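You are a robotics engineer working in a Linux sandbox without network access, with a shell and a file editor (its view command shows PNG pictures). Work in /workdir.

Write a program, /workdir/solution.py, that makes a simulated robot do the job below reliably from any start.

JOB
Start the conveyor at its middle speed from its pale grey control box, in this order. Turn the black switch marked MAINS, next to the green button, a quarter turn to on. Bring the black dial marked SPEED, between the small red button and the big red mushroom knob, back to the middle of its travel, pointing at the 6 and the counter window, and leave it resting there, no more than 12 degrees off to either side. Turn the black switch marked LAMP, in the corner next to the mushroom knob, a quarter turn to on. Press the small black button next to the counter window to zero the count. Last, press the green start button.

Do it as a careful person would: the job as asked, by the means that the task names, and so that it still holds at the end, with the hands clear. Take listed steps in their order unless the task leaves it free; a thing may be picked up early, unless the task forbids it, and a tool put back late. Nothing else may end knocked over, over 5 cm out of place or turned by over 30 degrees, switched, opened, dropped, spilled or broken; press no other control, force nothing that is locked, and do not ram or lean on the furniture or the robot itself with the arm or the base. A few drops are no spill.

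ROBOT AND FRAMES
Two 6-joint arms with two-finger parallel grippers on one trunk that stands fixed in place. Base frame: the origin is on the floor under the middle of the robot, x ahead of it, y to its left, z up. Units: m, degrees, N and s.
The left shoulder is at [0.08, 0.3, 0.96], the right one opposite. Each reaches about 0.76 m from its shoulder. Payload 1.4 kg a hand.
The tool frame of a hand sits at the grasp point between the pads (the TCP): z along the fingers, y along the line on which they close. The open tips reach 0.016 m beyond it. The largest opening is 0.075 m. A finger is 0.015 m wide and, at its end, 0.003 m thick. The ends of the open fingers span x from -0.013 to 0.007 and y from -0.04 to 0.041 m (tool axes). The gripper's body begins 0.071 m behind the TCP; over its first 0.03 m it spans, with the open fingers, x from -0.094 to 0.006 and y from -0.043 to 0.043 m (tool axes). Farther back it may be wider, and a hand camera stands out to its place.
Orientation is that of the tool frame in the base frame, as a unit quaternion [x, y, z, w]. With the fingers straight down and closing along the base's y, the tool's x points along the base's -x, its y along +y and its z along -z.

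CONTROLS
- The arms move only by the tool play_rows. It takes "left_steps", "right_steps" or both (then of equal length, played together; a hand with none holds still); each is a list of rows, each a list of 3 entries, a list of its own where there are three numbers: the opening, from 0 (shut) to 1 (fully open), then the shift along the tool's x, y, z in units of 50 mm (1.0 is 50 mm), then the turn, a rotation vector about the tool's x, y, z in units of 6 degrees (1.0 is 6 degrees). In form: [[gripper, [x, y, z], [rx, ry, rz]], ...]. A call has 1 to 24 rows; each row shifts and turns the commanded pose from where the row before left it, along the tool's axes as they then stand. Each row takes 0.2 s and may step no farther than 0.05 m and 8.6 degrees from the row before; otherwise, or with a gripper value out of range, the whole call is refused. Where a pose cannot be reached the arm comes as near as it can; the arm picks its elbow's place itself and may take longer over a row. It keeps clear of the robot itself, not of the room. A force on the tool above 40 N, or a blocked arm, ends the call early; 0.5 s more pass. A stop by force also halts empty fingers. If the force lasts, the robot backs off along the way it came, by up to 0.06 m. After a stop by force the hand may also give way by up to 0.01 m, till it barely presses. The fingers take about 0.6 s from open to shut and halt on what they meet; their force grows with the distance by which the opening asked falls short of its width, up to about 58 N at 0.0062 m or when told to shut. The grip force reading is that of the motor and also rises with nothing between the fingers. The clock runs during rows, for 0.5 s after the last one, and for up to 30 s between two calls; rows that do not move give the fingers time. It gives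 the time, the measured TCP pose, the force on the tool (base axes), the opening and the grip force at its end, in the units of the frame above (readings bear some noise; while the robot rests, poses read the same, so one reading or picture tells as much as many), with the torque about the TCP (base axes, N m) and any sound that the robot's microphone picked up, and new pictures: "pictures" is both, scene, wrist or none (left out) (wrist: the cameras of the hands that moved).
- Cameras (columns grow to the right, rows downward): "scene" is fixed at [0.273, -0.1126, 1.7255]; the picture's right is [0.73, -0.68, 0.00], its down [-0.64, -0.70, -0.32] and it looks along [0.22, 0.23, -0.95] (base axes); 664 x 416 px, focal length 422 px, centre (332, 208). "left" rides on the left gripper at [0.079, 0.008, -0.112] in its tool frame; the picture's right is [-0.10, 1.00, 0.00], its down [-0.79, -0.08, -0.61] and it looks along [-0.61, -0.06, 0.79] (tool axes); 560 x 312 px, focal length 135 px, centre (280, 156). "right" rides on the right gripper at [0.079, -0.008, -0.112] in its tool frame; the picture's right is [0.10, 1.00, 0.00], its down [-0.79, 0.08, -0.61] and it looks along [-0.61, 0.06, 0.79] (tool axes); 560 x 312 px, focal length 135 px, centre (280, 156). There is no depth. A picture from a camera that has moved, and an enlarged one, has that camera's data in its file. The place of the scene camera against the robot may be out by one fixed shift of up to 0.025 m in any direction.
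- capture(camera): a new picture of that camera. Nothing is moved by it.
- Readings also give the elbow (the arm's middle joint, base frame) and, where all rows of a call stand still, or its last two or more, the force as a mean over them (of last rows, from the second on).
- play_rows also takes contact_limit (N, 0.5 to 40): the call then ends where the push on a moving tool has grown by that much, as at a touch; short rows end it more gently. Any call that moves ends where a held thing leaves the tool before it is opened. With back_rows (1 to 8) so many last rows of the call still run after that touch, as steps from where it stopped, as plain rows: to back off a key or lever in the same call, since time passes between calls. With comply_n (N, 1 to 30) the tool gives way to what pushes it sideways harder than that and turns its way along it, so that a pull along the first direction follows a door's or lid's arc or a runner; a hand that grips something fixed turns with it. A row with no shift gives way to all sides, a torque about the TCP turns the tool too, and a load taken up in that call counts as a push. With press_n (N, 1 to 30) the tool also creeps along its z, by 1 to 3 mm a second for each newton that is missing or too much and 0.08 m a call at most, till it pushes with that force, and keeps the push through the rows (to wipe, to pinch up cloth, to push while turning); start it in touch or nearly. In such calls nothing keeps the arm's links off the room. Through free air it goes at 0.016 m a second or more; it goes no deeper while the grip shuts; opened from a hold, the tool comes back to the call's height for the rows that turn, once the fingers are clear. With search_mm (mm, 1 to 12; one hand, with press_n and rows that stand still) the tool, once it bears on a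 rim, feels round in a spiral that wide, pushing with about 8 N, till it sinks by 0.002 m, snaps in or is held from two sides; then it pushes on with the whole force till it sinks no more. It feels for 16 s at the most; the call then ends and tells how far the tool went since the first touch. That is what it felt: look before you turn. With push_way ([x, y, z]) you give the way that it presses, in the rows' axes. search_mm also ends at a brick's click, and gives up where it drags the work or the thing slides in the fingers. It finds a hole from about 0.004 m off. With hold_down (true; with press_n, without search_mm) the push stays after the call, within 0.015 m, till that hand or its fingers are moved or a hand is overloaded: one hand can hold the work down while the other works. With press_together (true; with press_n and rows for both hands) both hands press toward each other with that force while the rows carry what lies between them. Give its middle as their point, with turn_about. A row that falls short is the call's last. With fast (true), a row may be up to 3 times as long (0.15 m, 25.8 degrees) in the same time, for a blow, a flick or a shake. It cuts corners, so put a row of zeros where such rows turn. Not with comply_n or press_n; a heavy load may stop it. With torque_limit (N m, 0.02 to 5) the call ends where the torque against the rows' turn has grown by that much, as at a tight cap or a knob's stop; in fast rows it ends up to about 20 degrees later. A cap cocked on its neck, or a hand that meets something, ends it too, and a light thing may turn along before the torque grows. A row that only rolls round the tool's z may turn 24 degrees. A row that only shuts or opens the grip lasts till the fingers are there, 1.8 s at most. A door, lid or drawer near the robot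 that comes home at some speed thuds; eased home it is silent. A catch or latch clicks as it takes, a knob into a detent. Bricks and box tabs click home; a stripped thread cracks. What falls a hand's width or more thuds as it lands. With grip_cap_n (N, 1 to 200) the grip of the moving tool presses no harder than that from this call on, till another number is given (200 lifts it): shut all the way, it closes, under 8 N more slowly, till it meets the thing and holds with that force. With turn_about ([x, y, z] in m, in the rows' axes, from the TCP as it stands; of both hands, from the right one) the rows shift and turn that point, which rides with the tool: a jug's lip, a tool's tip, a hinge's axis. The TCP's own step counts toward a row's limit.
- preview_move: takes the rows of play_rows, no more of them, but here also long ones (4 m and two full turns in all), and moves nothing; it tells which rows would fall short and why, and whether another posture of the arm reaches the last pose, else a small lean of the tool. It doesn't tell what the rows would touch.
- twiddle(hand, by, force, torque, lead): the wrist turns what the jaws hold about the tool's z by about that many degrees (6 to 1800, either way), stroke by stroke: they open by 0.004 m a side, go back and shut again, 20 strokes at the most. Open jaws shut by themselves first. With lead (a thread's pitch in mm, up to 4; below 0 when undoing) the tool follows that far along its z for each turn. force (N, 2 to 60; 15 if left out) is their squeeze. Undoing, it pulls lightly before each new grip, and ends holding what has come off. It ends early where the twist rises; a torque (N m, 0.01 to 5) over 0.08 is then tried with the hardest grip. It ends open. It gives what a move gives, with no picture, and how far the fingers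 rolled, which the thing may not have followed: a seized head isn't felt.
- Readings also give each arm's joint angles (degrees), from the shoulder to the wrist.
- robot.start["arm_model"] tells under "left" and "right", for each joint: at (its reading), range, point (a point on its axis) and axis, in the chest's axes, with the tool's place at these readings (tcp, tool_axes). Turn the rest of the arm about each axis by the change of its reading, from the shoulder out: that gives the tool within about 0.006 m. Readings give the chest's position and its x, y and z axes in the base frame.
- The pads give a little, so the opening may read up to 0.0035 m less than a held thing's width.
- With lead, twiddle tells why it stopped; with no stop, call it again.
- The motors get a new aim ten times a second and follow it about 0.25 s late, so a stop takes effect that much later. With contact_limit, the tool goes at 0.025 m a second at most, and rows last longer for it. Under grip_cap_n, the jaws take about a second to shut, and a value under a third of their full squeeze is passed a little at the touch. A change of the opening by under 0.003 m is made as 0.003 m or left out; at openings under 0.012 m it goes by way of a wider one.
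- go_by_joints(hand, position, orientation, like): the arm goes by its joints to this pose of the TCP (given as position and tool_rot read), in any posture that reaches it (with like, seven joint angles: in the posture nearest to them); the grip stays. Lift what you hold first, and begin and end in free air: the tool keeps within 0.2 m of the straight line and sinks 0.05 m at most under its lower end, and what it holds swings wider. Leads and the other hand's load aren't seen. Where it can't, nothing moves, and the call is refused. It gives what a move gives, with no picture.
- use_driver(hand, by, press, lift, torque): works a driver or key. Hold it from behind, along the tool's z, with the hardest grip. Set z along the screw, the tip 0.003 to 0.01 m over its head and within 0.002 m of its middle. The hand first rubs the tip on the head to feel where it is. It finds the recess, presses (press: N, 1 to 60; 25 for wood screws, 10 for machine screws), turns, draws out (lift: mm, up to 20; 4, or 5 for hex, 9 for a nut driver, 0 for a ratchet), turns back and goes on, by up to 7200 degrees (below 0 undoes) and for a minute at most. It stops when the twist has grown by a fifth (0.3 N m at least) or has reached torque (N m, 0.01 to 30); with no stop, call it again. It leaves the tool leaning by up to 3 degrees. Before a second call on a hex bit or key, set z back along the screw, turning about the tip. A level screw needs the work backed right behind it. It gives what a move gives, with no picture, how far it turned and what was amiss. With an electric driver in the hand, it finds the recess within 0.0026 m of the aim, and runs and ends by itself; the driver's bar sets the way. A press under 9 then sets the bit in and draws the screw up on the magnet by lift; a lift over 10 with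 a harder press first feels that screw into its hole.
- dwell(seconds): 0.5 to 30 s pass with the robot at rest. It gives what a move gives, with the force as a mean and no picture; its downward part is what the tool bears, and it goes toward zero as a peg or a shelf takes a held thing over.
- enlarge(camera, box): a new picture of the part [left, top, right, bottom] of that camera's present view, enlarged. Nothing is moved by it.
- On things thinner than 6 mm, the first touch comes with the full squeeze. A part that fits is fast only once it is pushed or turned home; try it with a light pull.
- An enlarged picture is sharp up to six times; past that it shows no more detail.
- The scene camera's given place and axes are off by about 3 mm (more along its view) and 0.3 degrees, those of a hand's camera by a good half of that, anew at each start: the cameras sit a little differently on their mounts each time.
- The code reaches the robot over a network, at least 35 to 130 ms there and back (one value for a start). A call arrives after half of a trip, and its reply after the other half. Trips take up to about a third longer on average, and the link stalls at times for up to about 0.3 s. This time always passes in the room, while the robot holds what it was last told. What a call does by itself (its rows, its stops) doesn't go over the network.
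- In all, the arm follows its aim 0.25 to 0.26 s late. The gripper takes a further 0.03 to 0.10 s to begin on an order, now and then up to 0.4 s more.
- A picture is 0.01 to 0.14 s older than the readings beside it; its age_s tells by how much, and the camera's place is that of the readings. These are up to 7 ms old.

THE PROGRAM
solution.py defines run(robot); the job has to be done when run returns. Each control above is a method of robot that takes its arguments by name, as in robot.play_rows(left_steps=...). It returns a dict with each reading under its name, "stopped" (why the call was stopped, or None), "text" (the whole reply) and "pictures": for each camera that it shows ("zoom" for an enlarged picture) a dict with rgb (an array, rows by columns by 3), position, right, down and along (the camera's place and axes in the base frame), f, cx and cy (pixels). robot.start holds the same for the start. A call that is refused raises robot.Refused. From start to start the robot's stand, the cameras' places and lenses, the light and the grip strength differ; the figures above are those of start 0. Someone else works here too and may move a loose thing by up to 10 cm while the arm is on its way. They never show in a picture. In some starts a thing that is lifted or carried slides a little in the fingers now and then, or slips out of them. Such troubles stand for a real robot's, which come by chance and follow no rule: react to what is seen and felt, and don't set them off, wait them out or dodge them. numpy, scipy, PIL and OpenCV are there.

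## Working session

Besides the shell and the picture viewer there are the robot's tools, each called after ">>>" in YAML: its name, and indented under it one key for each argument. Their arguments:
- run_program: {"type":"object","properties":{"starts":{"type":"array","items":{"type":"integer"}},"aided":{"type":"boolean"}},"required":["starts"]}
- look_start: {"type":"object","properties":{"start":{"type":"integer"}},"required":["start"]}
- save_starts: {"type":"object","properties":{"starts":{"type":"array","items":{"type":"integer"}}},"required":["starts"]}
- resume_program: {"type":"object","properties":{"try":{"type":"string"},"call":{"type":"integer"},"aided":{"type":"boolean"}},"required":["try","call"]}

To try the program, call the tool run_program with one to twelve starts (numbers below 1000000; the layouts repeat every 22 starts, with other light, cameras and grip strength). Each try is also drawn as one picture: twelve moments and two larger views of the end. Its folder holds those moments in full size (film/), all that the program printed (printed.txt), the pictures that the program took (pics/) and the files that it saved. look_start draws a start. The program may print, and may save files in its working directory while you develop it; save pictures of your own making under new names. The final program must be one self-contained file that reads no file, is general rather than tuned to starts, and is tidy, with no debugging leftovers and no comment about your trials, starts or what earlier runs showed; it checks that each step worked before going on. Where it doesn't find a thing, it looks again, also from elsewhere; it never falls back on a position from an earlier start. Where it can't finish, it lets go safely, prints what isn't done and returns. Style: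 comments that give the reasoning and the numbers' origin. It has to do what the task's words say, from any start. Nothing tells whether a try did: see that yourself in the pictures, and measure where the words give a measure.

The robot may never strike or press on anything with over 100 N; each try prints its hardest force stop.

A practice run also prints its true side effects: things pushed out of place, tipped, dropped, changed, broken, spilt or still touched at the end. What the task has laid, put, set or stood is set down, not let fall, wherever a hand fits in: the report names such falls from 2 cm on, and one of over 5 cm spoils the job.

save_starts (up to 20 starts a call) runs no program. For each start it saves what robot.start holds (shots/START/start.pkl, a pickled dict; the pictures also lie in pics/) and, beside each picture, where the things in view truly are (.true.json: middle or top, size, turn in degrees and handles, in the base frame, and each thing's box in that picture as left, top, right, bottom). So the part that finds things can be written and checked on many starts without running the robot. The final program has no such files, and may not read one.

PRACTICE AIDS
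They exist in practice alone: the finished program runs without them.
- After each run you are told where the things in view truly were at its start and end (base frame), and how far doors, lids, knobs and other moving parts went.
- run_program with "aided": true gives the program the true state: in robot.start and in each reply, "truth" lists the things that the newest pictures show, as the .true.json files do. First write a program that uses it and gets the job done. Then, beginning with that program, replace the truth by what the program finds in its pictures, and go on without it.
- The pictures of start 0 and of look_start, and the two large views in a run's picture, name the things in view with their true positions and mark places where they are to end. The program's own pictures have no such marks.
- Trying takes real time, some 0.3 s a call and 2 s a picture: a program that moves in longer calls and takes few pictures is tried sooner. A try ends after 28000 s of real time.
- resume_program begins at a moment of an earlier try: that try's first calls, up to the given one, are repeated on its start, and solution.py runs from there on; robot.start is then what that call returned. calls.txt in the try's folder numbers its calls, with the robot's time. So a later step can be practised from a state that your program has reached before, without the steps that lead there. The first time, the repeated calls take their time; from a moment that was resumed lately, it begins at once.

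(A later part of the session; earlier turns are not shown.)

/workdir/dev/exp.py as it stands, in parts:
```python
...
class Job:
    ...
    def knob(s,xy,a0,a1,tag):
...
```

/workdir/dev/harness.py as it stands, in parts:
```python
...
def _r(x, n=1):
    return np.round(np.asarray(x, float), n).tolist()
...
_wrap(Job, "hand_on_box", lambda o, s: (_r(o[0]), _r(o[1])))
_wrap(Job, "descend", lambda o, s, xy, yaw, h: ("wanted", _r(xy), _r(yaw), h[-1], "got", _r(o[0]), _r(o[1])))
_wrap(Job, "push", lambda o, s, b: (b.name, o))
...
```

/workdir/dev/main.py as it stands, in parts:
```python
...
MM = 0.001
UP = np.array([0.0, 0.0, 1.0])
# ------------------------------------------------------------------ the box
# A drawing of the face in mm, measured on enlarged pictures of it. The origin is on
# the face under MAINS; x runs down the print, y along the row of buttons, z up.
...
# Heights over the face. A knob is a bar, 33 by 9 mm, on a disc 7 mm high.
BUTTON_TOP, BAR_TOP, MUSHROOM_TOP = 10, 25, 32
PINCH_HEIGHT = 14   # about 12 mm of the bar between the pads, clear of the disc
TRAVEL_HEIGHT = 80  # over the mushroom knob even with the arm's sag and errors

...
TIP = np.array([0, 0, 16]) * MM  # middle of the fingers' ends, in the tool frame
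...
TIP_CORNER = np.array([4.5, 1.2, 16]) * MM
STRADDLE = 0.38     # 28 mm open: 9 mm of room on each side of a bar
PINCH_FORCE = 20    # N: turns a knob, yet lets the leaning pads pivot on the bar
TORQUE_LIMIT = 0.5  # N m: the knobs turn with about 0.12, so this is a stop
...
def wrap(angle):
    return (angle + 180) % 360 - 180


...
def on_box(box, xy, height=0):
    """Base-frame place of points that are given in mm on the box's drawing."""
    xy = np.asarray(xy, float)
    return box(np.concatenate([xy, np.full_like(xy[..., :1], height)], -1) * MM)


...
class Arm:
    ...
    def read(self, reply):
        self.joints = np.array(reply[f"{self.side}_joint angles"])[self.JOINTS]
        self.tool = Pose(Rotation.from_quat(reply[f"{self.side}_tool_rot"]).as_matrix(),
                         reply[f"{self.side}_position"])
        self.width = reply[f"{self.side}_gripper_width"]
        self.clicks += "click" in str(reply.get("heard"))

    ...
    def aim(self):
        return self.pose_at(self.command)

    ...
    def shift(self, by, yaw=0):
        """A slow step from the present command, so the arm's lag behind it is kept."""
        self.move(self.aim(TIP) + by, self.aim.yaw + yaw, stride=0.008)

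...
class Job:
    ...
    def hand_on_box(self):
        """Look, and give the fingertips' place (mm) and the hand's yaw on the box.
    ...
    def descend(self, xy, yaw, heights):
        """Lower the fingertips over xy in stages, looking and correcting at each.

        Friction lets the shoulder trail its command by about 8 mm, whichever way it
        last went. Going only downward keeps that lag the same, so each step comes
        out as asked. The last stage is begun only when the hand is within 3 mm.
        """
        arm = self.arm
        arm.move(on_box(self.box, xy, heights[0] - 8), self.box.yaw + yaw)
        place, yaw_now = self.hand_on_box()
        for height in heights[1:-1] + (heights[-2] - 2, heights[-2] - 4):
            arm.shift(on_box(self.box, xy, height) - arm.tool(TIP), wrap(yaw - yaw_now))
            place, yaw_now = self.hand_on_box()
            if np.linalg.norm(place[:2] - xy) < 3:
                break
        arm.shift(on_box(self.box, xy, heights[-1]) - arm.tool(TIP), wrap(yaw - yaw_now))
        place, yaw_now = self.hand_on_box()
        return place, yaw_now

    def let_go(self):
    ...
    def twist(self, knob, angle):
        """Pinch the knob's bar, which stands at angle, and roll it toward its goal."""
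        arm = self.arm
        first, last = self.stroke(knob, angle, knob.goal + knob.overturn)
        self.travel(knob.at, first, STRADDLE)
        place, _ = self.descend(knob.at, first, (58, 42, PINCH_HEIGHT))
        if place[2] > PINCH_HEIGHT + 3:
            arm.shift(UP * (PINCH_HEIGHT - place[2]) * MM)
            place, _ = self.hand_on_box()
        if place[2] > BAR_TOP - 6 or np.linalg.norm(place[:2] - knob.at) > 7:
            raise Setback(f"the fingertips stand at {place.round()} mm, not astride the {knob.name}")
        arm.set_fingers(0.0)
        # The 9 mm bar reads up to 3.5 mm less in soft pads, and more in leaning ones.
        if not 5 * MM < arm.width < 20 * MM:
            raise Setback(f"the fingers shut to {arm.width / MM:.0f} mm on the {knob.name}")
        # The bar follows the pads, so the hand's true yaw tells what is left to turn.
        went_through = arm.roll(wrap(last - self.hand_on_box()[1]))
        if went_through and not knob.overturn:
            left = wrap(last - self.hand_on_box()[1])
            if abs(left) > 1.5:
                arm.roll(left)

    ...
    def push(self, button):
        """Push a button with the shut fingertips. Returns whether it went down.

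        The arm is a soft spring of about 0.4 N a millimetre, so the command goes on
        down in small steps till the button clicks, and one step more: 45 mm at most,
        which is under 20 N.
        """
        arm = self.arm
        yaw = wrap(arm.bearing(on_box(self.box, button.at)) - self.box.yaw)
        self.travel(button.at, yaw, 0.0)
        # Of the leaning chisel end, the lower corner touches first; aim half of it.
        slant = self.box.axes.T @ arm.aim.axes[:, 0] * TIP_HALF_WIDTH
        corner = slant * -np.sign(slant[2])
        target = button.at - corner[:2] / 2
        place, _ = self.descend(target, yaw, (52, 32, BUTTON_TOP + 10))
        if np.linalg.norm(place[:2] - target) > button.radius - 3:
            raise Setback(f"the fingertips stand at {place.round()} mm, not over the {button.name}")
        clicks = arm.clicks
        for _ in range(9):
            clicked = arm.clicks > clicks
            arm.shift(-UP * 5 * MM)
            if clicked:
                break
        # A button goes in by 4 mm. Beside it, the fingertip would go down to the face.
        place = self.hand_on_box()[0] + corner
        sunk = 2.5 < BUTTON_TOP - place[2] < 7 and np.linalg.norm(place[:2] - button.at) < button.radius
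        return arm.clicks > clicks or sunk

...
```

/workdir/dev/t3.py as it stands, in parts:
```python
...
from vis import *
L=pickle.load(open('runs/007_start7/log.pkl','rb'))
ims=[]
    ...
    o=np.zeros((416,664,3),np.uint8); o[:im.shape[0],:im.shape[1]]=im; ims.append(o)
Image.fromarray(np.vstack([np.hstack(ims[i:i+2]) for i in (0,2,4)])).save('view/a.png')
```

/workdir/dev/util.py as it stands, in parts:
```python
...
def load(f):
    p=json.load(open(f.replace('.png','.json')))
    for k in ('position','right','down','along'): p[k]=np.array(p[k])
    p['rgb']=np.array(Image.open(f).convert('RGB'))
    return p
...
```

```bash
cd /workdir && cut -c1-230 runs/009_start2/log.txt | grep -v '^fit_box'
```

```text
   #0 enlarge {'camera': 'scene', 'box': [361, 162, 452, 344]} heard=None
locate_box ([619.3, -30.9, 806.7], [-0.2, -0.2, -0.1])
   #1 t=3.7 rows=13 stop=None F=[-12.6, 5.0, -3.5] T=[0.0, -0.01, 0.03] w=0.075 ff=0.0 heard=None q=[19.7, 48.3, 0.0, 46.8, 59.5, 90.1, 0.5]
   #2 t=4.5 rows=1 stop=None F=[-6.8, 3.0, -2.4] T=[0.01, 0.0, 0.03] w=0.075 ff=0.0 heard=None q=[19.7, 48.4, 0.0, 46.7, 59.5, 90.1, 0.5]
   #3 enlarge {'camera': 'left', 'box': [229, 118, 326, 157]} heard=None
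   #4 t=10.0 rows=1 stop=None F=[-2.4, 1.3, 0.0] T=[0.0, -0.01, 0.05] w=0.0 ff=43.4 heard=None q=[19.7, 48.6, 0.0, 46.9, 59.0, 90.0, 0.1]
   #5 enlarge {'camera': 'left', 'box': [229, 118, 326, 157]} heard=None
fingertip_pixel (array([ 96.92045455, 172.        ]), array([ 84.71782081, 171.69445944]))
fingertip_pixel (array([517.58108108, 135.        ]), array([492.75656405, 136.14039985]))
fingertip_pixel (array([303.87804878, 154.        ]), array([287.46263456, 154.87231425]))
measure_mount (True, [1.87, 3.47, -3.64])
   #6 enlarge {'camera': 'left', 'box': [112, 9, 448, 198]} heard=None
locate_box ([612.0, -28.7, 791.0], [0.1, 1.0, -0.3])
   #7 t=12.4 rows=7 stop=None F=[-11.6, 5.5, -2.0] T=[0.03, -0.05, 0.02] w=0.028 ff=0.1 heard=None q=[28.1, 57.5, 0.0, 46.2, 37.8, 84.8, -16.9]
   #8 enlarge {'camera': 'left', 'box': [112, 9, 448, 198]} heard=None
locate_box ([613.4, -30.1, 792.7], [-0.0, 1.0, -0.4])
   #9 enlarge {'camera': 'left', 'box': [235, 95, 284, 123]} heard=None
pointer_angle -1.0
read_knob ('MAINS switch', -1.0)
   #10 t=15.7 rows=11 stop=None F=[-11.2, 8.5, -0.7] T=[-0.04, -0.04, -0.07] w=0.028 ff=0.1 heard=None q=[31.6, 59.0, 0.0, 45.5, 32.8, 101.1, 33.0]
   #11 t=16.8 rows=2 stop=None F=[-5.9, 3.8, 0.3] T=[0.0, 0.06, -0.03] w=0.028 ff=0.1 heard=None q=[31.6, 62.0, 0.0, 45.3, 32.1, 101.1, 33.0]
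   #12 enlarge {'camera': 'left', 'box': [112, 9, 448, 198]} heard=None
locate_box ([615.7, -28.2, 793.8], [0.1, 0.9, -0.2])
hand_on_box ([-1.6, 0.6, 54.3], 0.7)
   #13 t=18.0 rows=2 stop=None F=[-8.5, 5.0, 1.9] T=[0.09, 0.06, -0.04] w=0.028 ff=0.0 heard=None q=[31.6, 63.6, 0.0, 44.8, 31.3, 101.1, 33.0]
   #14 enlarge {'camera': 'left', 'box': [112, 9, 448, 198]} heard=None
locate_box ([616.4, -27.7, 793.4], [0.1, 0.9, -0.1])
hand_on_box ([-0.9, -1.4, 43.2], 0.5)
   #15 t=19.7 rows=4 stop=None F=[-12.9, 9.1, 0.7] T=[0.01, -0.07, -0.04] w=0.028 ff=0.1 heard=None q=[31.6, 66.7, 0.0, 44.7, 29.0, 101.1, 33.5]
   #16 enlarge {'camera': 'left', 'box': [112, 9, 448, 198]} heard=None
locate_box ([617.0, -27.6, 793.5], [0.2, 0.9, -0.1])
hand_on_box ([1.0, -2.3, 15.8], 1.1)
descend ('wanted', [0.0, 0.0], 1.0, 14, 'got', [1.0, -2.3, 15.8], 1.1)
   #17 t=21.9 rows=1 stop=None F=[5.1, -3.6, 3.8] T=[0.21, 0.04, -0.07] w=0.0124 ff=20.0 heard=None q=[31.6, 66.8, 0.0, 44.8, 28.9, 101.6, 33.1]
   #18 enlarge {'camera': 'left', 'box': [112, 9, 448, 198]} heard=None
locate_box ([616.7, -28.0, 793.6], [0.0, 0.9, -0.2])
hand_on_box ([2.1, 0.3, 14.1], 1.2)
   #19 t=28.5 rows=22 stop=None F=[-3.8, 1.7, 0.8] T=[-0.41, 0.26, 0.33] w=0.0144 ff=24.0 heard=click q=[29.9, 66.5, 0.0, 44.5, 33.4, 73.6, -62.6]
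roll (-95.2, True)
twist ('MAINS switch', -1.0)
   #20 t=29.6 rows=1 stop=None F=[-2.8, 2.7, 0.7] T=[-0.11, -0.04, -0.01] w=0.0284 ff=0.3 heard=None q=[29.8, 66.6, 0.0, 44.2, 33.0, 74.4, -65.1]
   #21 t=31.6 rows=7 stop=None F=[3.7, -3.7, -2.6] T=[0.0, -0.01, 0.03] w=0.0284 ff=0.1 heard=None q=[29.5, 60.6, 0.0, 45.0, 37.3, 73.8, -66.3]
   #22 t=32.7 rows=2 stop=None F=[10.6, -5.6, 0.4] T=[0.01, 0.0, 0.01] w=0.0284 ff=0.1 heard=None q=[27.9, 59.0, 0.0, 45.7, 41.1, 74.9, -64.4]
   #23 enlarge {'camera': 'left', 'box': [112, 9, 448, 198]} heard=None
locate_box ([613.4, -27.2, 793.2], [-0.1, 1.0, -0.0])
   #24 enlarge {'camera': 'left', 'box': [244, 101, 283, 139]} heard=None
pointer_angle 90.0
read_knob ('MAINS switch', 90.0)
   #25 t=35.9 rows=11 stop=None F=[9.0, -3.1, -0.5] T=[-0.07, -0.06, -0.05] w=0.0284 ff=0.1 heard=None q=[18.0, 56.4, 0.0, 46.2, 49.9, 83.2, -27.3]
   #26 enlarge {'camera': 'left', 'box': [112, 9, 448, 198]} heard=None
locate_box ([614.3, -26.5, 792.2], [0.0, 1.0, 0.0])
   #27 enlarge {'camera': 'left', 'box': [256, 74, 313, 120]} heard=None
pointer_angle 90.0
read_knob ('SPEED dial', 90.0)
   #28 t=39.1 rows=10 stop=None F=[7.2, -2.0, 1.2] T=[-0.07, -0.03, 0.0] w=0.0284 ff=0.1 heard=None q=[18.0, 56.4, 0.0, 45.5, 55.3, 82.0, -72.3]
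   #29 t=40.1 rows=2 stop=None F=[-11.8, 3.9, -0.2] T=[0.03, -0.1, -0.05] w=0.0284 ff=0.1 heard=None q=[18.2, 58.3, 0.0, 46.0, 54.2, 82.8, -72.4]
   #30 enlarge {'camera': 'left', 'box': [112, 9, 448, 198]} heard=None
locate_box ([610.7, -29.4, 790.6], [0.1, 1.1, -0.3])
hand_on_box ([4.1, 166.4, 59.1], -89.3)
   #31 t=41.6 rows=3 stop=None F=[-5.0, 1.5, 0.4] T=[-0.02, 0.0, -0.05] w=0.0284 ff=0.2 heard=None q=[18.9, 60.2, 0.0, 46.0, 54.0, 83.3, -72.1]
   #32 enlarge {'camera': 'left', 'box': [112, 9, 448, 198]} heard=None
locate_box ([611.1, -29.4, 791.0], [0.0, 1.0, -0.2])
hand_on_box ([-0.5, 161.7, 40.3], -90.1)
   #33 t=43.5 rows=4 stop=None F=[-6.9, 3.2, 1.2] T=[-0.03, -0.06, -0.06] w=0.0284 ff=0.2 heard=None q=[19.0, 63.1, 0.0, 45.9, 52.4, 83.5, -72.1]
   #34 enlarge {'camera': 'left', 'box': [112, 9, 448, 198]} heard=None
locate_box ([611.4, -29.6, 791.0], [-0.1, 1.0, -0.3])
hand_on_box ([-0.4, 161.5, 15.0], -90.3)
descend ('wanted', [0.0, 162.0], -90.0, 14, 'got', [-0.4, 161.5, 15.0], -90.3)
   #35 t=45.0 rows=1 stop=None F=[4.7, -1.4, 3.3] T=[0.04, 0.45, -0.01] w=0.0235 ff=17.9 heard=None q=[19.1, 63.4, 0.0, 45.8, 52.8, 83.6, -71.8]
twist RAISED Setback('the fingers shut to 24 mm on the SPEED dial')
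   #36 t=46.7 rows=1 stop=None F=[0.0, 0.6, 0.2] T=[0.0, 0.0, 0.02] w=0.0286 ff=0.1 heard=None q=[19.0, 63.5, 0.0, 45.8, 52.9, 83.6, -71.8]
   #37 t=48.6 rows=6 stop=None F=[-1.7, 0.4, -2.2] T=[0.02, -0.06, 0.05] w=0.0286 ff=0.0 heard=None q=[18.8, 57.7, 0.0, 44.8, 56.9, 82.8, -72.3]
   #38 t=53.5 rows=21 stop=None F=[2.4, -0.1, 0.4] T=[-0.02, -0.02, -0.03] w=0.0286 ff=0.1 heard=None q=[18.1, 56.2, 0.0, 46.1, 49.7, 94.6, 17.6]
   #39 enlarge {'camera': 'left', 'box': [112, 9, 448, 198]} heard=None
locate_box ([614.1, -28.1, 792.2], [0.2, 1.0, -0.2])
   #40 enlarge {'camera': 'left', 'box': [267, 93, 311, 122]} heard=None
pointer_angle 89.0
read_knob ('SPEED dial', 89.0)
   #41 t=58.8 rows=20 stop=None F=[8.7, -2.4, 0.5] T=[0.02, 0.02, 0.06] w=0.0286 ff=0.0 heard=None q=[18.1, 56.1, 0.0, 45.8, 55.0, 82.0, -71.5]
   #42 t=59.9 rows=2 stop=None F=[-2.5, 2.0, 1.9] T=[0.01, 0.08, -0.04] w=0.0286 ff=0.0 heard=None q=[18.2, 58.2, 0.0, 46.3, 53.8, 82.6, -71.5]
   #43 enlarge {'camera': 'left', 'box': [112, 9, 448, 198]} heard=None
locate_box ([611.0, -29.6, 790.7], [0.1, 1.0, -0.3])
hand_on_box ([3.5, 164.9, 58.2], -88.5)
   #44 t=61.4 rows=3 stop=None F=[6.6, -2.1, 1.8] T=[-0.04, 0.07, 0.04] w=0.0286 ff=0.1 heard=None q=[18.8, 60.0, 0.0, 46.3, 53.2, 83.0, -71.4]
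   #45 enlarge {'camera': 'left', 'box': [112, 9, 448, 198]} heard=None
locate_box ([611.0, -29.7, 791.1], [0.1, 1.1, -0.4])
hand_on_box ([1.2, 161.6, 41.7], -89.2)
   #46 t=63.1 rows=4 stop=None F=[0.5, -0.3, 3.2] T=[0.0, 0.1, -0.01] w=0.0286 ff=0.1 heard=None q=[18.9, 62.7, 0.0, 46.5, 51.5, 83.4, -71.3]
   #47 enlarge {'camera': 'left', 'box': [112, 9, 448, 198]} heard=None
locate_box ([611.3, -29.7, 791.6], [-0.1, 1.0, -0.3])
hand_on_box ([1.3, 161.4, 15.8], -89.3)
descend ('wanted', [0.0, 162.0], -89.0, 14, 'got', [1.3, 161.4, 15.8], -89.3)
   #48 t=65.3 rows=1 stop=None F=[6.5, -1.6, 2.9] T=[-0.09, 0.28, -0.04] w=0.013 ff=17.7 heard=None q=[18.9, 63.5, 0.0, 45.2, 52.4, 83.5, -71.2]
   #49 enlarge {'camera': 'left', 'box': [112, 9, 448, 198]} heard=None
locate_box ([611.1, -29.5, 791.0], [0.0, 1.1, -0.3])
hand_on_box ([1.7, 161.6, 14.8], -89.2)
   #50 t=70.7 rows=20 stop=None F=[-0.8, -0.2, 1.6] T=[0.36, -0.08, -0.06] w=0.0094 ff=23.5 heard=None q=[17.0, 63.0, 0.0, 46.0, 45.1, 95.0, 15.2]
roll (89.2, True)
   #51 enlarge {'camera': 'left', 'box': [112, 9, 448, 198]} heard=None
locate_box ([615.3, -27.7, 792.4], [-0.1, 1.2, -0.1])
hand_on_box ([0.4, 162.6, 15.2], -1.0)
twist ('SPEED dial', 89.0)
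   #52 t=72.0 rows=1 stop=None F=[2.5, 0.0, 2.0] T=[0.07, -0.06, -0.01] w=0.0283 ff=0.4 heard=None q=[17.0, 62.9, 0.0, 46.6, 44.8, 94.5, 16.2]
   #53 t=74.0 rows=7 stop=None F=[5.4, -1.1, -1.5] T=[0.02, 0.03, -0.03] w=0.0283 ff=0.1 heard=None q=[17.1, 56.6, 0.0, 46.5, 49.5, 94.5, 16.7]
   #54 t=74.9 rows=1 stop=None F=[0.4, -0.1, -1.4] T=[-0.01, -0.03, -0.04] w=0.0283 ff=0.1 heard=None q=[17.7, 56.4, 0.0, 46.5, 49.0, 94.6, 17.8]
   #55 enlarge {'camera': 'left', 'box': [112, 9, 448, 198]} heard=None
locate_box ([614.5, -28.1, 792.4], [0.1, 1.0, -0.3])
   #56 enlarge {'camera': 'left', 'box': [263, 95, 308, 123]} heard=None
pointer_angle 0.0
read_knob ('SPEED dial', 0.0)
   #57 t=78.2 rows=11 stop=None F=[7.2, -2.9, -0.3] T=[0.05, -0.01, 0.06] w=0.0283 ff=0.1 heard=None q=[14.5, 53.8, 0.0, 48.1, 63.9, 86.0, -30.8]
   #58 enlarge {'camera': 'left', 'box': [112, 9, 448, 198]} heard=None
locate_box ([612.9, -26.8, 791.3], [-0.0, 1.1, -0.0])
   #59 enlarge {'camera': 'left', 'box': [256, 52, 317, 115]} heard=None
pointer_angle -1.0
read_knob ('LAMP switch', -1.0)
   #60 t=81.4 rows=11 stop=None F=[4.2, -1.6, 0.2] T=[-0.02, -0.02, 0.0] w=0.0283 ff=0.0 heard=None q=[9.7, 53.6, 0.0, 47.8, 66.7, 91.2, 10.2]
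   #61 t=82.5 rows=2 stop=None F=[-4.4, 0.4, -0.1] T=[0.02, 0.03, -0.06] w=0.0283 ff=0.0 heard=None q=[9.6, 56.3, 0.0, 47.9, 65.7, 91.1, 10.3]
   #62 enlarge {'camera': 'left', 'box': [112, 9, 448, 198]} heard=None
locate_box ([614.1, -25.7, 790.2], [0.1, 1.2, 0.0])
hand_on_box ([-68.7, 238.9, 52.7], 0.6)
   #63 t=83.8 rows=2 stop=None F=[-5.0, 0.5, 0.8] T=[-0.01, -0.01, 0.02] w=0.0283 ff=0.1 heard=None q=[9.3, 57.4, 0.0, 47.9, 64.7, 91.1, 10.2]
   #64 enlarge {'camera': 'left', 'box': [112, 9, 448, 198]} heard=None
locate_box ([614.3, -25.8, 790.5], [0.1, 1.2, -0.0])
hand_on_box ([-66.1, 241.2, 43.3], 1.0)
   #65 t=85.7 rows=4 stop=None F=[-12.7, 0.4, -0.4] T=[0.04, -0.07, 0.07] w=0.0283 ff=0.0 heard=None q=[9.2, 60.4, 0.0, 48.7, 62.1, 91.1, 10.2]
   #66 enlarge {'camera': 'left', 'box': [112, 9, 448, 198]} heard=None
locate_box ([614.5, -26.0, 790.5], [0.1, 1.3, -0.0])
hand_on_box ([-64.6, 242.2, 14.3], 1.1)
descend ('wanted', [-66.0, 241.7], 1.0, 14, 'got', [-64.6, 242.2, 14.3], 1.1)
   #67 t=88.1 rows=1 stop=None F=[-0.4, -0.7, 2.0] T=[0.31, 0.23, -0.18] w=0.009 ff=38.3 heard=None q=[9.2, 60.8, 0.0, 48.2, 62.4, 91.0, 9.6]
   #68 enlarge {'camera': 'left', 'box': [112, 9, 448, 198]} heard=None
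locate_box ([615.0, -25.8, 790.6], [0.1, 1.3, 0.1])
hand_on_box ([-64.8, 242.0, 13.4], 0.4)
   #69 t=93.3 rows=21 stop=None F=[-0.4, -0.4, 1.4] T=[-0.18, 0.27, 0.41] w=0.0094 ff=23.5 heard=click q=[14.4, 60.5, 0.0, 49.4, 69.5, 87.8, -76.2]
roll (-94.4, True)
twist ('LAMP switch', -1.0)
   #70 t=94.3 rows=1 stop=None F=[1.1, 0.0, 1.3] T=[-0.04, 0.05, 0.02] w=0.0283 ff=0.1 heard=None q=[14.4, 60.4, 0.0, 49.4, 69.2, 89.3, -78.2]
   #71 t=96.2 rows=6 stop=None F=[3.7, -1.5, -0.8] T=[0.0, -0.04, 0.02] w=0.0283 ff=0.1 heard=None q=[14.4, 53.3, 0.0, 49.7, 72.6, 89.6, -78.4]
   #72 t=97.3 rows=2 stop=None F=[4.9, -1.7, -0.2] T=[0.04, 0.01, -0.06] w=0.0283 ff=0.0 heard=None q=[16.9, 53.3, 0.0, 48.5, 69.6, 88.1, -73.4]
   #73 enlarge {'camera': 'left', 'box': [112, 9, 448, 198]} heard=None
locate_box ([609.5, -28.9, 790.5], [0.0, 1.1, -0.3])
   #74 enlarge {'camera': 'left', 'box': [234, 75, 281, 122]} heard=None
pointer_angle 90.0
read_knob ('LAMP switch', 90.0)
   #75 t=101.8 rows=17 stop=None F=[-2.1, 0.3, -0.7] T=[-0.02, -0.02, -0.06] w=0.0 ff=24.0 heard=None q=[15.3, 53.4, 0.0, 47.7, 64.5, 89.8, -0.4]
   #76 t=102.8 rows=2 stop=None F=[-0.8, -1.3, 1.7] T=[-0.03, 0.06, 0.0] w=0.0 ff=24.2 heard=None q=[15.1, 56.5, 0.0, 48.2, 62.0, 89.9, 0.0]
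   #77 enlarge {'camera': 'left', 'box': [112, 9, 448, 198]} heard=None
locate_box ([614.2, -26.0, 790.1], [0.1, 1.2, -0.0])
hand_on_box ([-64.0, 193.2, 50.4], -15.1)
   #78 t=104.3 rows=3 stop=None F=[-4.8, 0.3, 1.0] T=[-0.03, 0.06, 0.02] w=0.0 ff=24.5 heard=None q=[14.8, 59.0, 0.0, 47.9, 60.8, 90.0, 0.0]
   #79 enlarge {'camera': 'left', 'box': [112, 9, 448, 198]} heard=None
locate_box ([614.6, -25.7, 790.3], [0.2, 1.2, 0.0])
hand_on_box ([-62.1, 195.4, 30.3], -14.8)
   #80 t=105.6 rows=2 stop=None F=[-4.0, 0.5, 0.9] T=[-0.03, 0.02, -0.04] w=0.0 ff=24.4 heard=None q=[14.5, 60.6, 0.0, 47.1, 60.4, 90.0, 0.0]
   #81 enlarge {'camera': 'left', 'box': [112, 9, 448, 198]} heard=None
locate_box ([614.8, -26.0, 790.6], [0.2, 1.2, 0.0])
hand_on_box ([-60.5, 197.6, 19.9], -14.4)
descend ('wanted', [-60.7, 197.4], -14.7, 20, 'got', [-60.5, 197.6, 19.9], -14.4)
   #82 t=106.6 rows=1 stop=None F=[0.5, -0.2, 1.5] T=[-0.05, 0.05, 0.0] w=0.0 ff=24.8 heard=None q=[14.5, 60.7, 0.0, 47.4, 59.7, 90.0, 0.0]
   #83 t=107.5 rows=1 stop=None F=[-7.2, 1.1, 1.0] T=[0.02, -0.04, 0.02] w=0.0 ff=24.4 heard=None q=[14.5, 60.9, 0.0, 48.3, 58.7, 90.0, -0.1]
   #84 t=108.3 rows=1 stop=None F=[0.0, -0.3, 2.6] T=[0.08, 0.05, 0.03] w=0.0 ff=24.4 heard=None q=[14.5, 60.8, 0.0, 48.6, 58.4, 90.0, -0.1]
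   #85 t=109.2 rows=1 stop=None F=[-3.5, 0.2, 3.3] T=[-0.03, -0.06, 0.03] w=0.0 ff=24.6 heard=click q=[14.5, 61.8, 0.0, 47.2, 59.2, 89.9, -0.1]
   #86 t=110.0 rows=1 stop=None F=[0.0, -1.4, 5.7] T=[0.09, 0.06, 0.06] w=0.0 ff=24.7 heard=None q=[14.5, 61.8, 0.0, 47.4, 59.1, 89.9, -0.1]
   #87 enlarge {'camera': 'left', 'box': [112, 9, 448, 198]} heard=None
locate_box ([614.5, -26.2, 790.0], [0.1, 1.2, -0.0])
hand_on_box ([-58.4, 197.7, 9.2], -14.5)
push ('ZERO button', True)
   #88 t=112.5 rows=8 stop=None F=[-6.4, 1.3, -1.9] T=[0.0, -0.08, -0.04] w=0.0 ff=24.8 heard=None q=[14.4, 54.7, 0.0, 47.0, 64.0, 89.9, -0.1]
   #89 t=114.8 rows=8 stop=None F=[-9.9, 4.7, -0.9] T=[-0.03, 0.01, -0.02] w=0.0 ff=24.8 heard=None q=[25.5, 57.2, 0.0, 46.4, 39.0, 90.0, 0.3]
   #90 t=115.8 rows=2 stop=None F=[0.6, 1.1, 0.5] T=[0.02, 0.09, 0.01] w=0.0 ff=24.5 heard=None q=[25.5, 60.8, 0.0, 46.4, 36.9, 90.1, 0.2]
   #91 enlarge {'camera': 'left', 'box': [112, 9, 448, 198]} heard=None
locate_box ([614.6, -29.4, 792.7], [0.1, 1.0, -0.3])
hand_on_box ([0.8, 63.9, 47.0], -25.1)
   #92 t=117.1 rows=2 stop=None F=[1.6, -2.1, 2.1] T=[-0.03, 0.06, -0.03] w=0.0 ff=24.2 heard=None q=[25.8, 61.7, 0.0, 47.7, 34.1, 90.0, 0.1]
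   #93 enlarge {'camera': 'left', 'box': [112, 9, 448, 198]} heard=None
locate_box ([614.7, -29.7, 792.8], [0.1, 0.9, -0.3])
hand_on_box ([2.9, 59.2, 35.3], -25.4)
   #94 t=118.3 rows=2 stop=None F=[-6.9, 3.5, 1.6] T=[0.0, 0.07, 0.02] w=0.0 ff=24.5 heard=None q=[26.0, 63.9, 0.0, 47.3, 33.9, 90.0, -0.1]
   #95 enlarge {'camera': 'left', 'box': [112, 9, 448, 198]} heard=None
locate_box ([615.0, -29.4, 792.9], [0.1, 0.9, -0.3])
hand_on_box ([-0.3, 58.5, 15.2], -25.9)
descend ('wanted', [1.8, 59.1], -25.6, 20, 'got', [-0.3, 58.5, 15.2], -25.9)
   #96 t=119.5 rows=1 stop=None F=[-12.1, 6.7, 1.3] T=[-0.04, -0.06, -0.08] w=0.0 ff=24.9 heard=None q=[26.1, 64.4, 0.0, 46.8, 33.5, 90.2, 0.0]
   #97 t=120.4 rows=1 stop=None F=[-6.0, 3.3, 1.7] T=[0.04, 0.13, -0.02] w=0.0 ff=24.1 heard=None q=[26.1, 64.6, 0.0, 46.8, 33.2, 90.2, -0.1]
   #98 t=121.2 rows=1 stop=None F=[-3.3, 1.7, 3.6] T=[0.0, 0.1, -0.03] w=0.0 ff=24.4 heard=None q=[26.1, 64.7, 0.0, 46.9, 32.2, 90.2, -0.1]
   #99 t=122.2 rows=1 stop=None F=[5.9, -2.3, 3.5] T=[0.07, 0.07, -0.05] w=0.0 ff=23.8 heard=click q=[26.1, 65.5, 0.0, 45.9, 32.3, 90.1, -0.2]
   #100 t=123.0 rows=1 stop=None F=[-1.2, 0.5, 4.1] T=[0.06, 0.08, 0.01] w=0.0 ff=24.3 heard=None q=[26.1, 65.6, 0.0, 46.1, 31.6, 90.1, -0.3]
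   #101 enlarge {'camera': 'left', 'box': [112, 9, 448, 198]} heard=None
locate_box ([615.0, -29.6, 792.1], [0.1, 1.0, -0.2])
hand_on_box ([9.1, 53.7, 10.7], -26.0)
push ('START button', True)
   #102 t=125.5 rows=8 stop=None F=[12.7, -6.7, 0.4] T=[0.03, 0.07, -0.05] w=0.0 ff=24.5 heard=None q=[26.1, 58.9, 0.0, 45.7, 38.2, 90.1, -0.2]
   #103 enlarge {'camera': 'left', 'box': [112, 9, 448, 198]} heard=None
locate_box ([614.4, -29.4, 793.8], [0.0, 0.9, -0.3])
pilot_is_lit True
   #104 t=130.1 rows=18 stop=None F=[3.5, -0.8, 1.7] T=[-0.03, 0.05, 0.07] w=0.0749 ff=0.1 heard=None q=[0.1, 26.9, 0.0, 93.0, 60.8, 90.0, 0.0]
```

View /workdir/runs/009_start2/film.png

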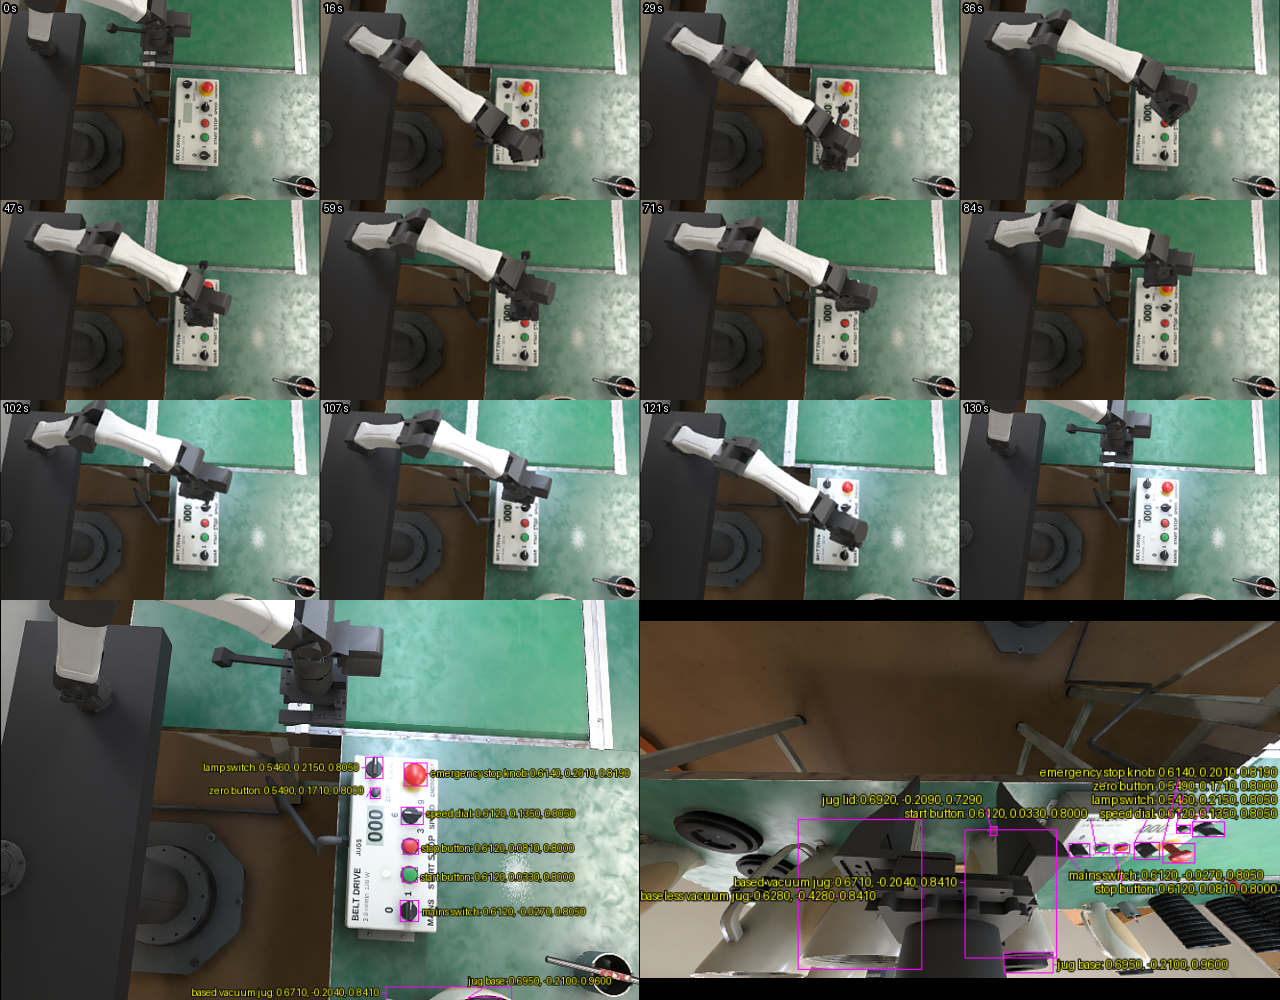

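```bash
cd /workdir && python dev/lv.py runs/009_start2 "[3,5,9,27,34,47,49,87,101]" && python -c "
from PIL import Image; print(Image.open('view/a.png').size)"; cat > dev/lv.py <<'EOF'
import sys,pickle,numpy as np,cv2
from PIL import Image
L=pickle.load(open(sys.argv[1]+'/log.pkl','rb')); idx=eval(sys.argv[2]); ims=[]
for i in idx:
    im=np.array(list(L[i][1]['pictures'].values())[0]['rgb']).copy(); cv2.putText(im,f'{i} {L[i][0]}',(3,14),0,.5,(255,255,0),1); ims.append(im)
H=max(i.shape[0] for i in ims);W=max(i.shape[1] for i in ims)
ims=[np.pad(i,((0,H-i.shape[0]),(0,W-i.shape[1]),(0,0))) for i in ims]
while len(ims)%3: ims.append(0*ims[0])
Image.fromarray(np.vstack([np.hstack(ims[i:i+3]) for i in range(0,len(ims),3)])).save('view/a.png')
EOF
python dev/lv.py runs/009_start2 "[3,5,9,27,34,47,49,87,101]"
```

```text
(1680, 936)
```

View /workdir/view/a.png

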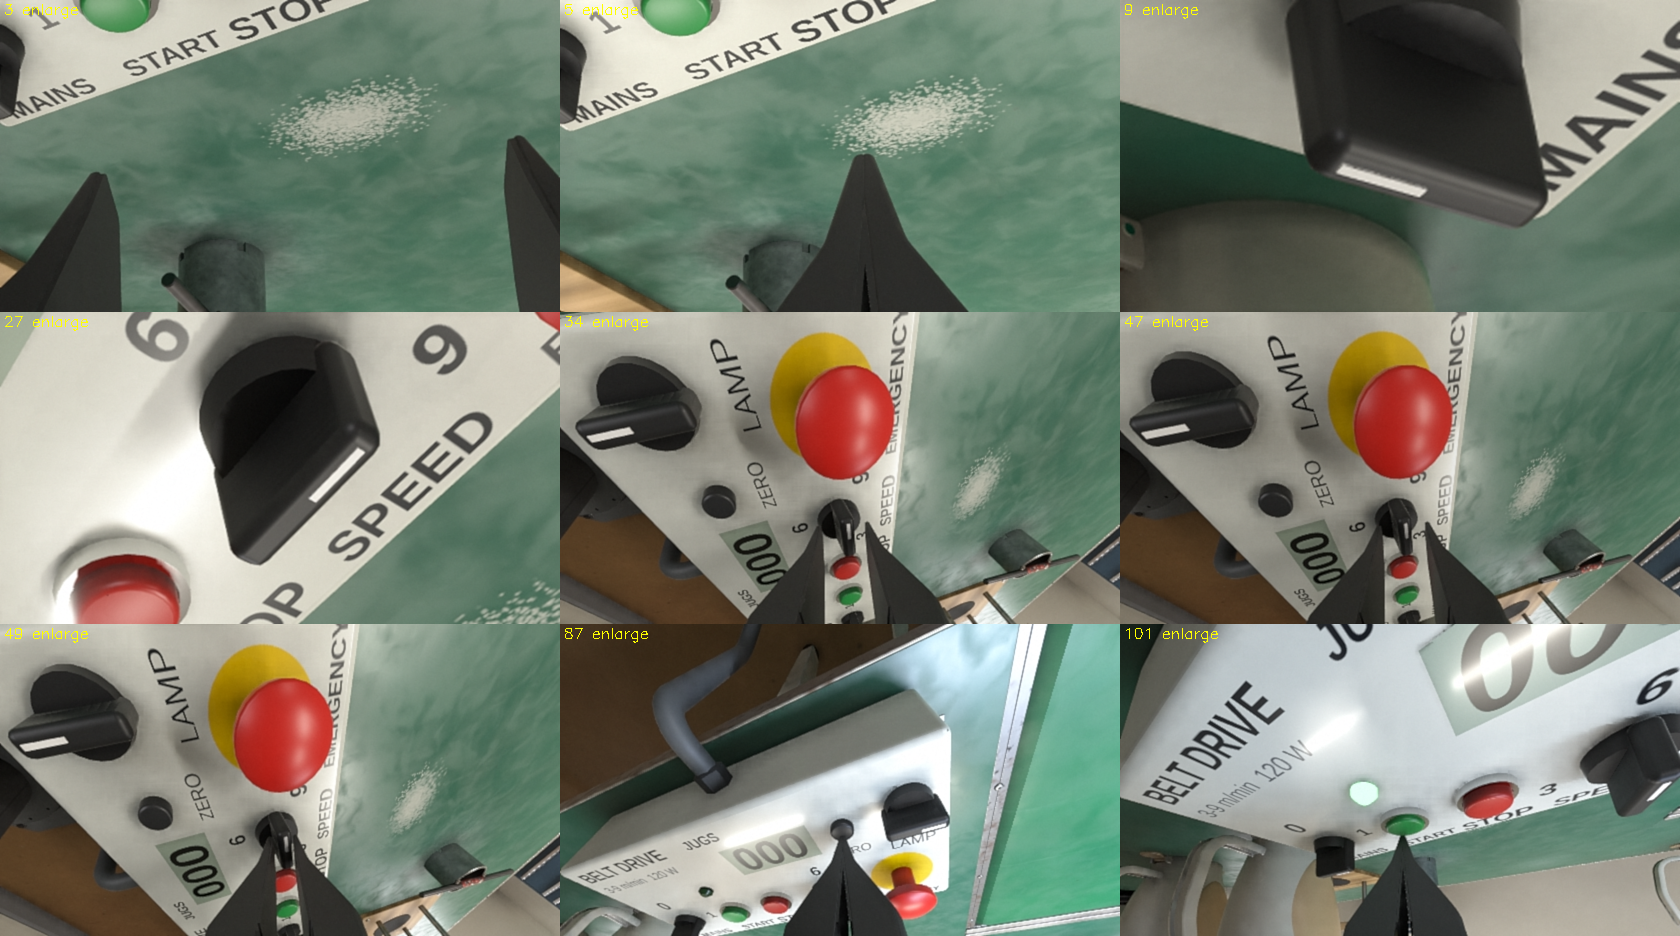

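```bash
cd /workdir && python - <<'EOF'
s=open('dev/main.py').read()
def rep(a,b):
    global s
    assert s.count(a)==1,(s.count(a),a)
    s=s.replace(a,b)
rep('''BUTTON_TOP, BAR_TOP, MUSHROOM_TOP = 10, 25, 32
PINCH_HEIGHT = 14   # about 12 mm of the bar between the pads, clear of the disc
''','''BUTTON_TOP, DISC_TOP, BAR_TOP, MUSHROOM_TOP = 10, 7, 25, 32
''')
rep('''STRADDLE = 0.38     # 28 mm open: 9 mm of room on each side of a bar
''','''STRADDLE = 0.35     # 26 mm open: 8 mm of room on each side of a bar
''')
rep('''        arm.shift(on_box(self.box, xy, heights[-1]) - arm.tool(TIP), wrap(yaw - yaw_now))
        place, yaw_now = self.hand_on_box()
        return place, yaw_now
''','''        arm.shift(on_box(self.box, xy, heights[-1]) - arm.tool(TIP), wrap(yaw - yaw_now))
        return self.hand_on_box()[0]
''')
rep('''        place, _ = self.descend(knob.at, first, (58, 42, PINCH_HEIGHT))
        if place[2] > PINCH_HEIGHT + 3:
            arm.shift(UP * (PINCH_HEIGHT - place[2]) * MM)
            place, _ = self.hand_on_box()
        if place[2] > BAR_TOP - 6 or np.linalg.norm(place[:2] - knob.at) > 7:
''','''        # The pads meet the bar 5 mm behind their tips. A lean across them lowers one
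        # finger, which has to pass over the disc.
        _, across, along = (self.box.axes.T @ arm.aim.axes).T
        target = knob.at + 5 * along[:2]
        height = DISC_TOP + 6 + 10 * abs(across[2])
        place = self.descend(target, first, (58, 42, height))
        if abs(place[2] - height) > 2.5:
            arm.shift(UP * (height - place[2]) * MM)
            place = self.hand_on_box()[0]
        if place[2] > BAR_TOP - 4 or np.linalg.norm(place[:2] - target) > 7:
''')
rep('''        place, _ = self.descend(target, yaw, (52, 32, BUTTON_TOP + 10))
''','''        place = self.descend(target, yaw, (52, 32, BUTTON_TOP + 10))
''')
rep('''        clicks = arm.clicks
        for _ in range(9):
            clicked = arm.clicks > clicks
            arm.shift(-UP * 5 * MM)
            if clicked:
                break
''','''        clicks, steps_since_click = arm.clicks, 0
        for _ in range(10):
            # The shoulder gives more than the wrist, which would slide the tip outward.
            drift = arm.tool(TIP) - on_box(self.box, target)
            arm.shift(-np.array([*drift[:2], 5 * MM]))
            steps_since_click += arm.clicks > clicks
            if steps_since_click > 2:
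                break
''')
rep('''        The arm is a soft spring of about 0.4 N a millimetre, so the command goes on
        down in small steps till the button clicks, and one step more: 45 mm at most,
        which is under 20 N.
''','''        The arm is a soft spring of about 0.4 N a millimetre, so the command goes on
        down in small steps till the button clicks, and two steps more: 50 mm at most,
        which is under 20 N.
''')
open('dev/main.py','w').write(s)
h=open('dev/harness.py').read()
h=h.replace('''"got", _r(o[0]), _r(o[1])))''','''"got", _r(o)))''').replace("h[-1],","_r(h[-1]),")
open('dev/harness.py','w').write(h)
EOF
cat dev/main.py dev/harness.py > solution.py && python -c "import solution"
```

```text
(no output)
```

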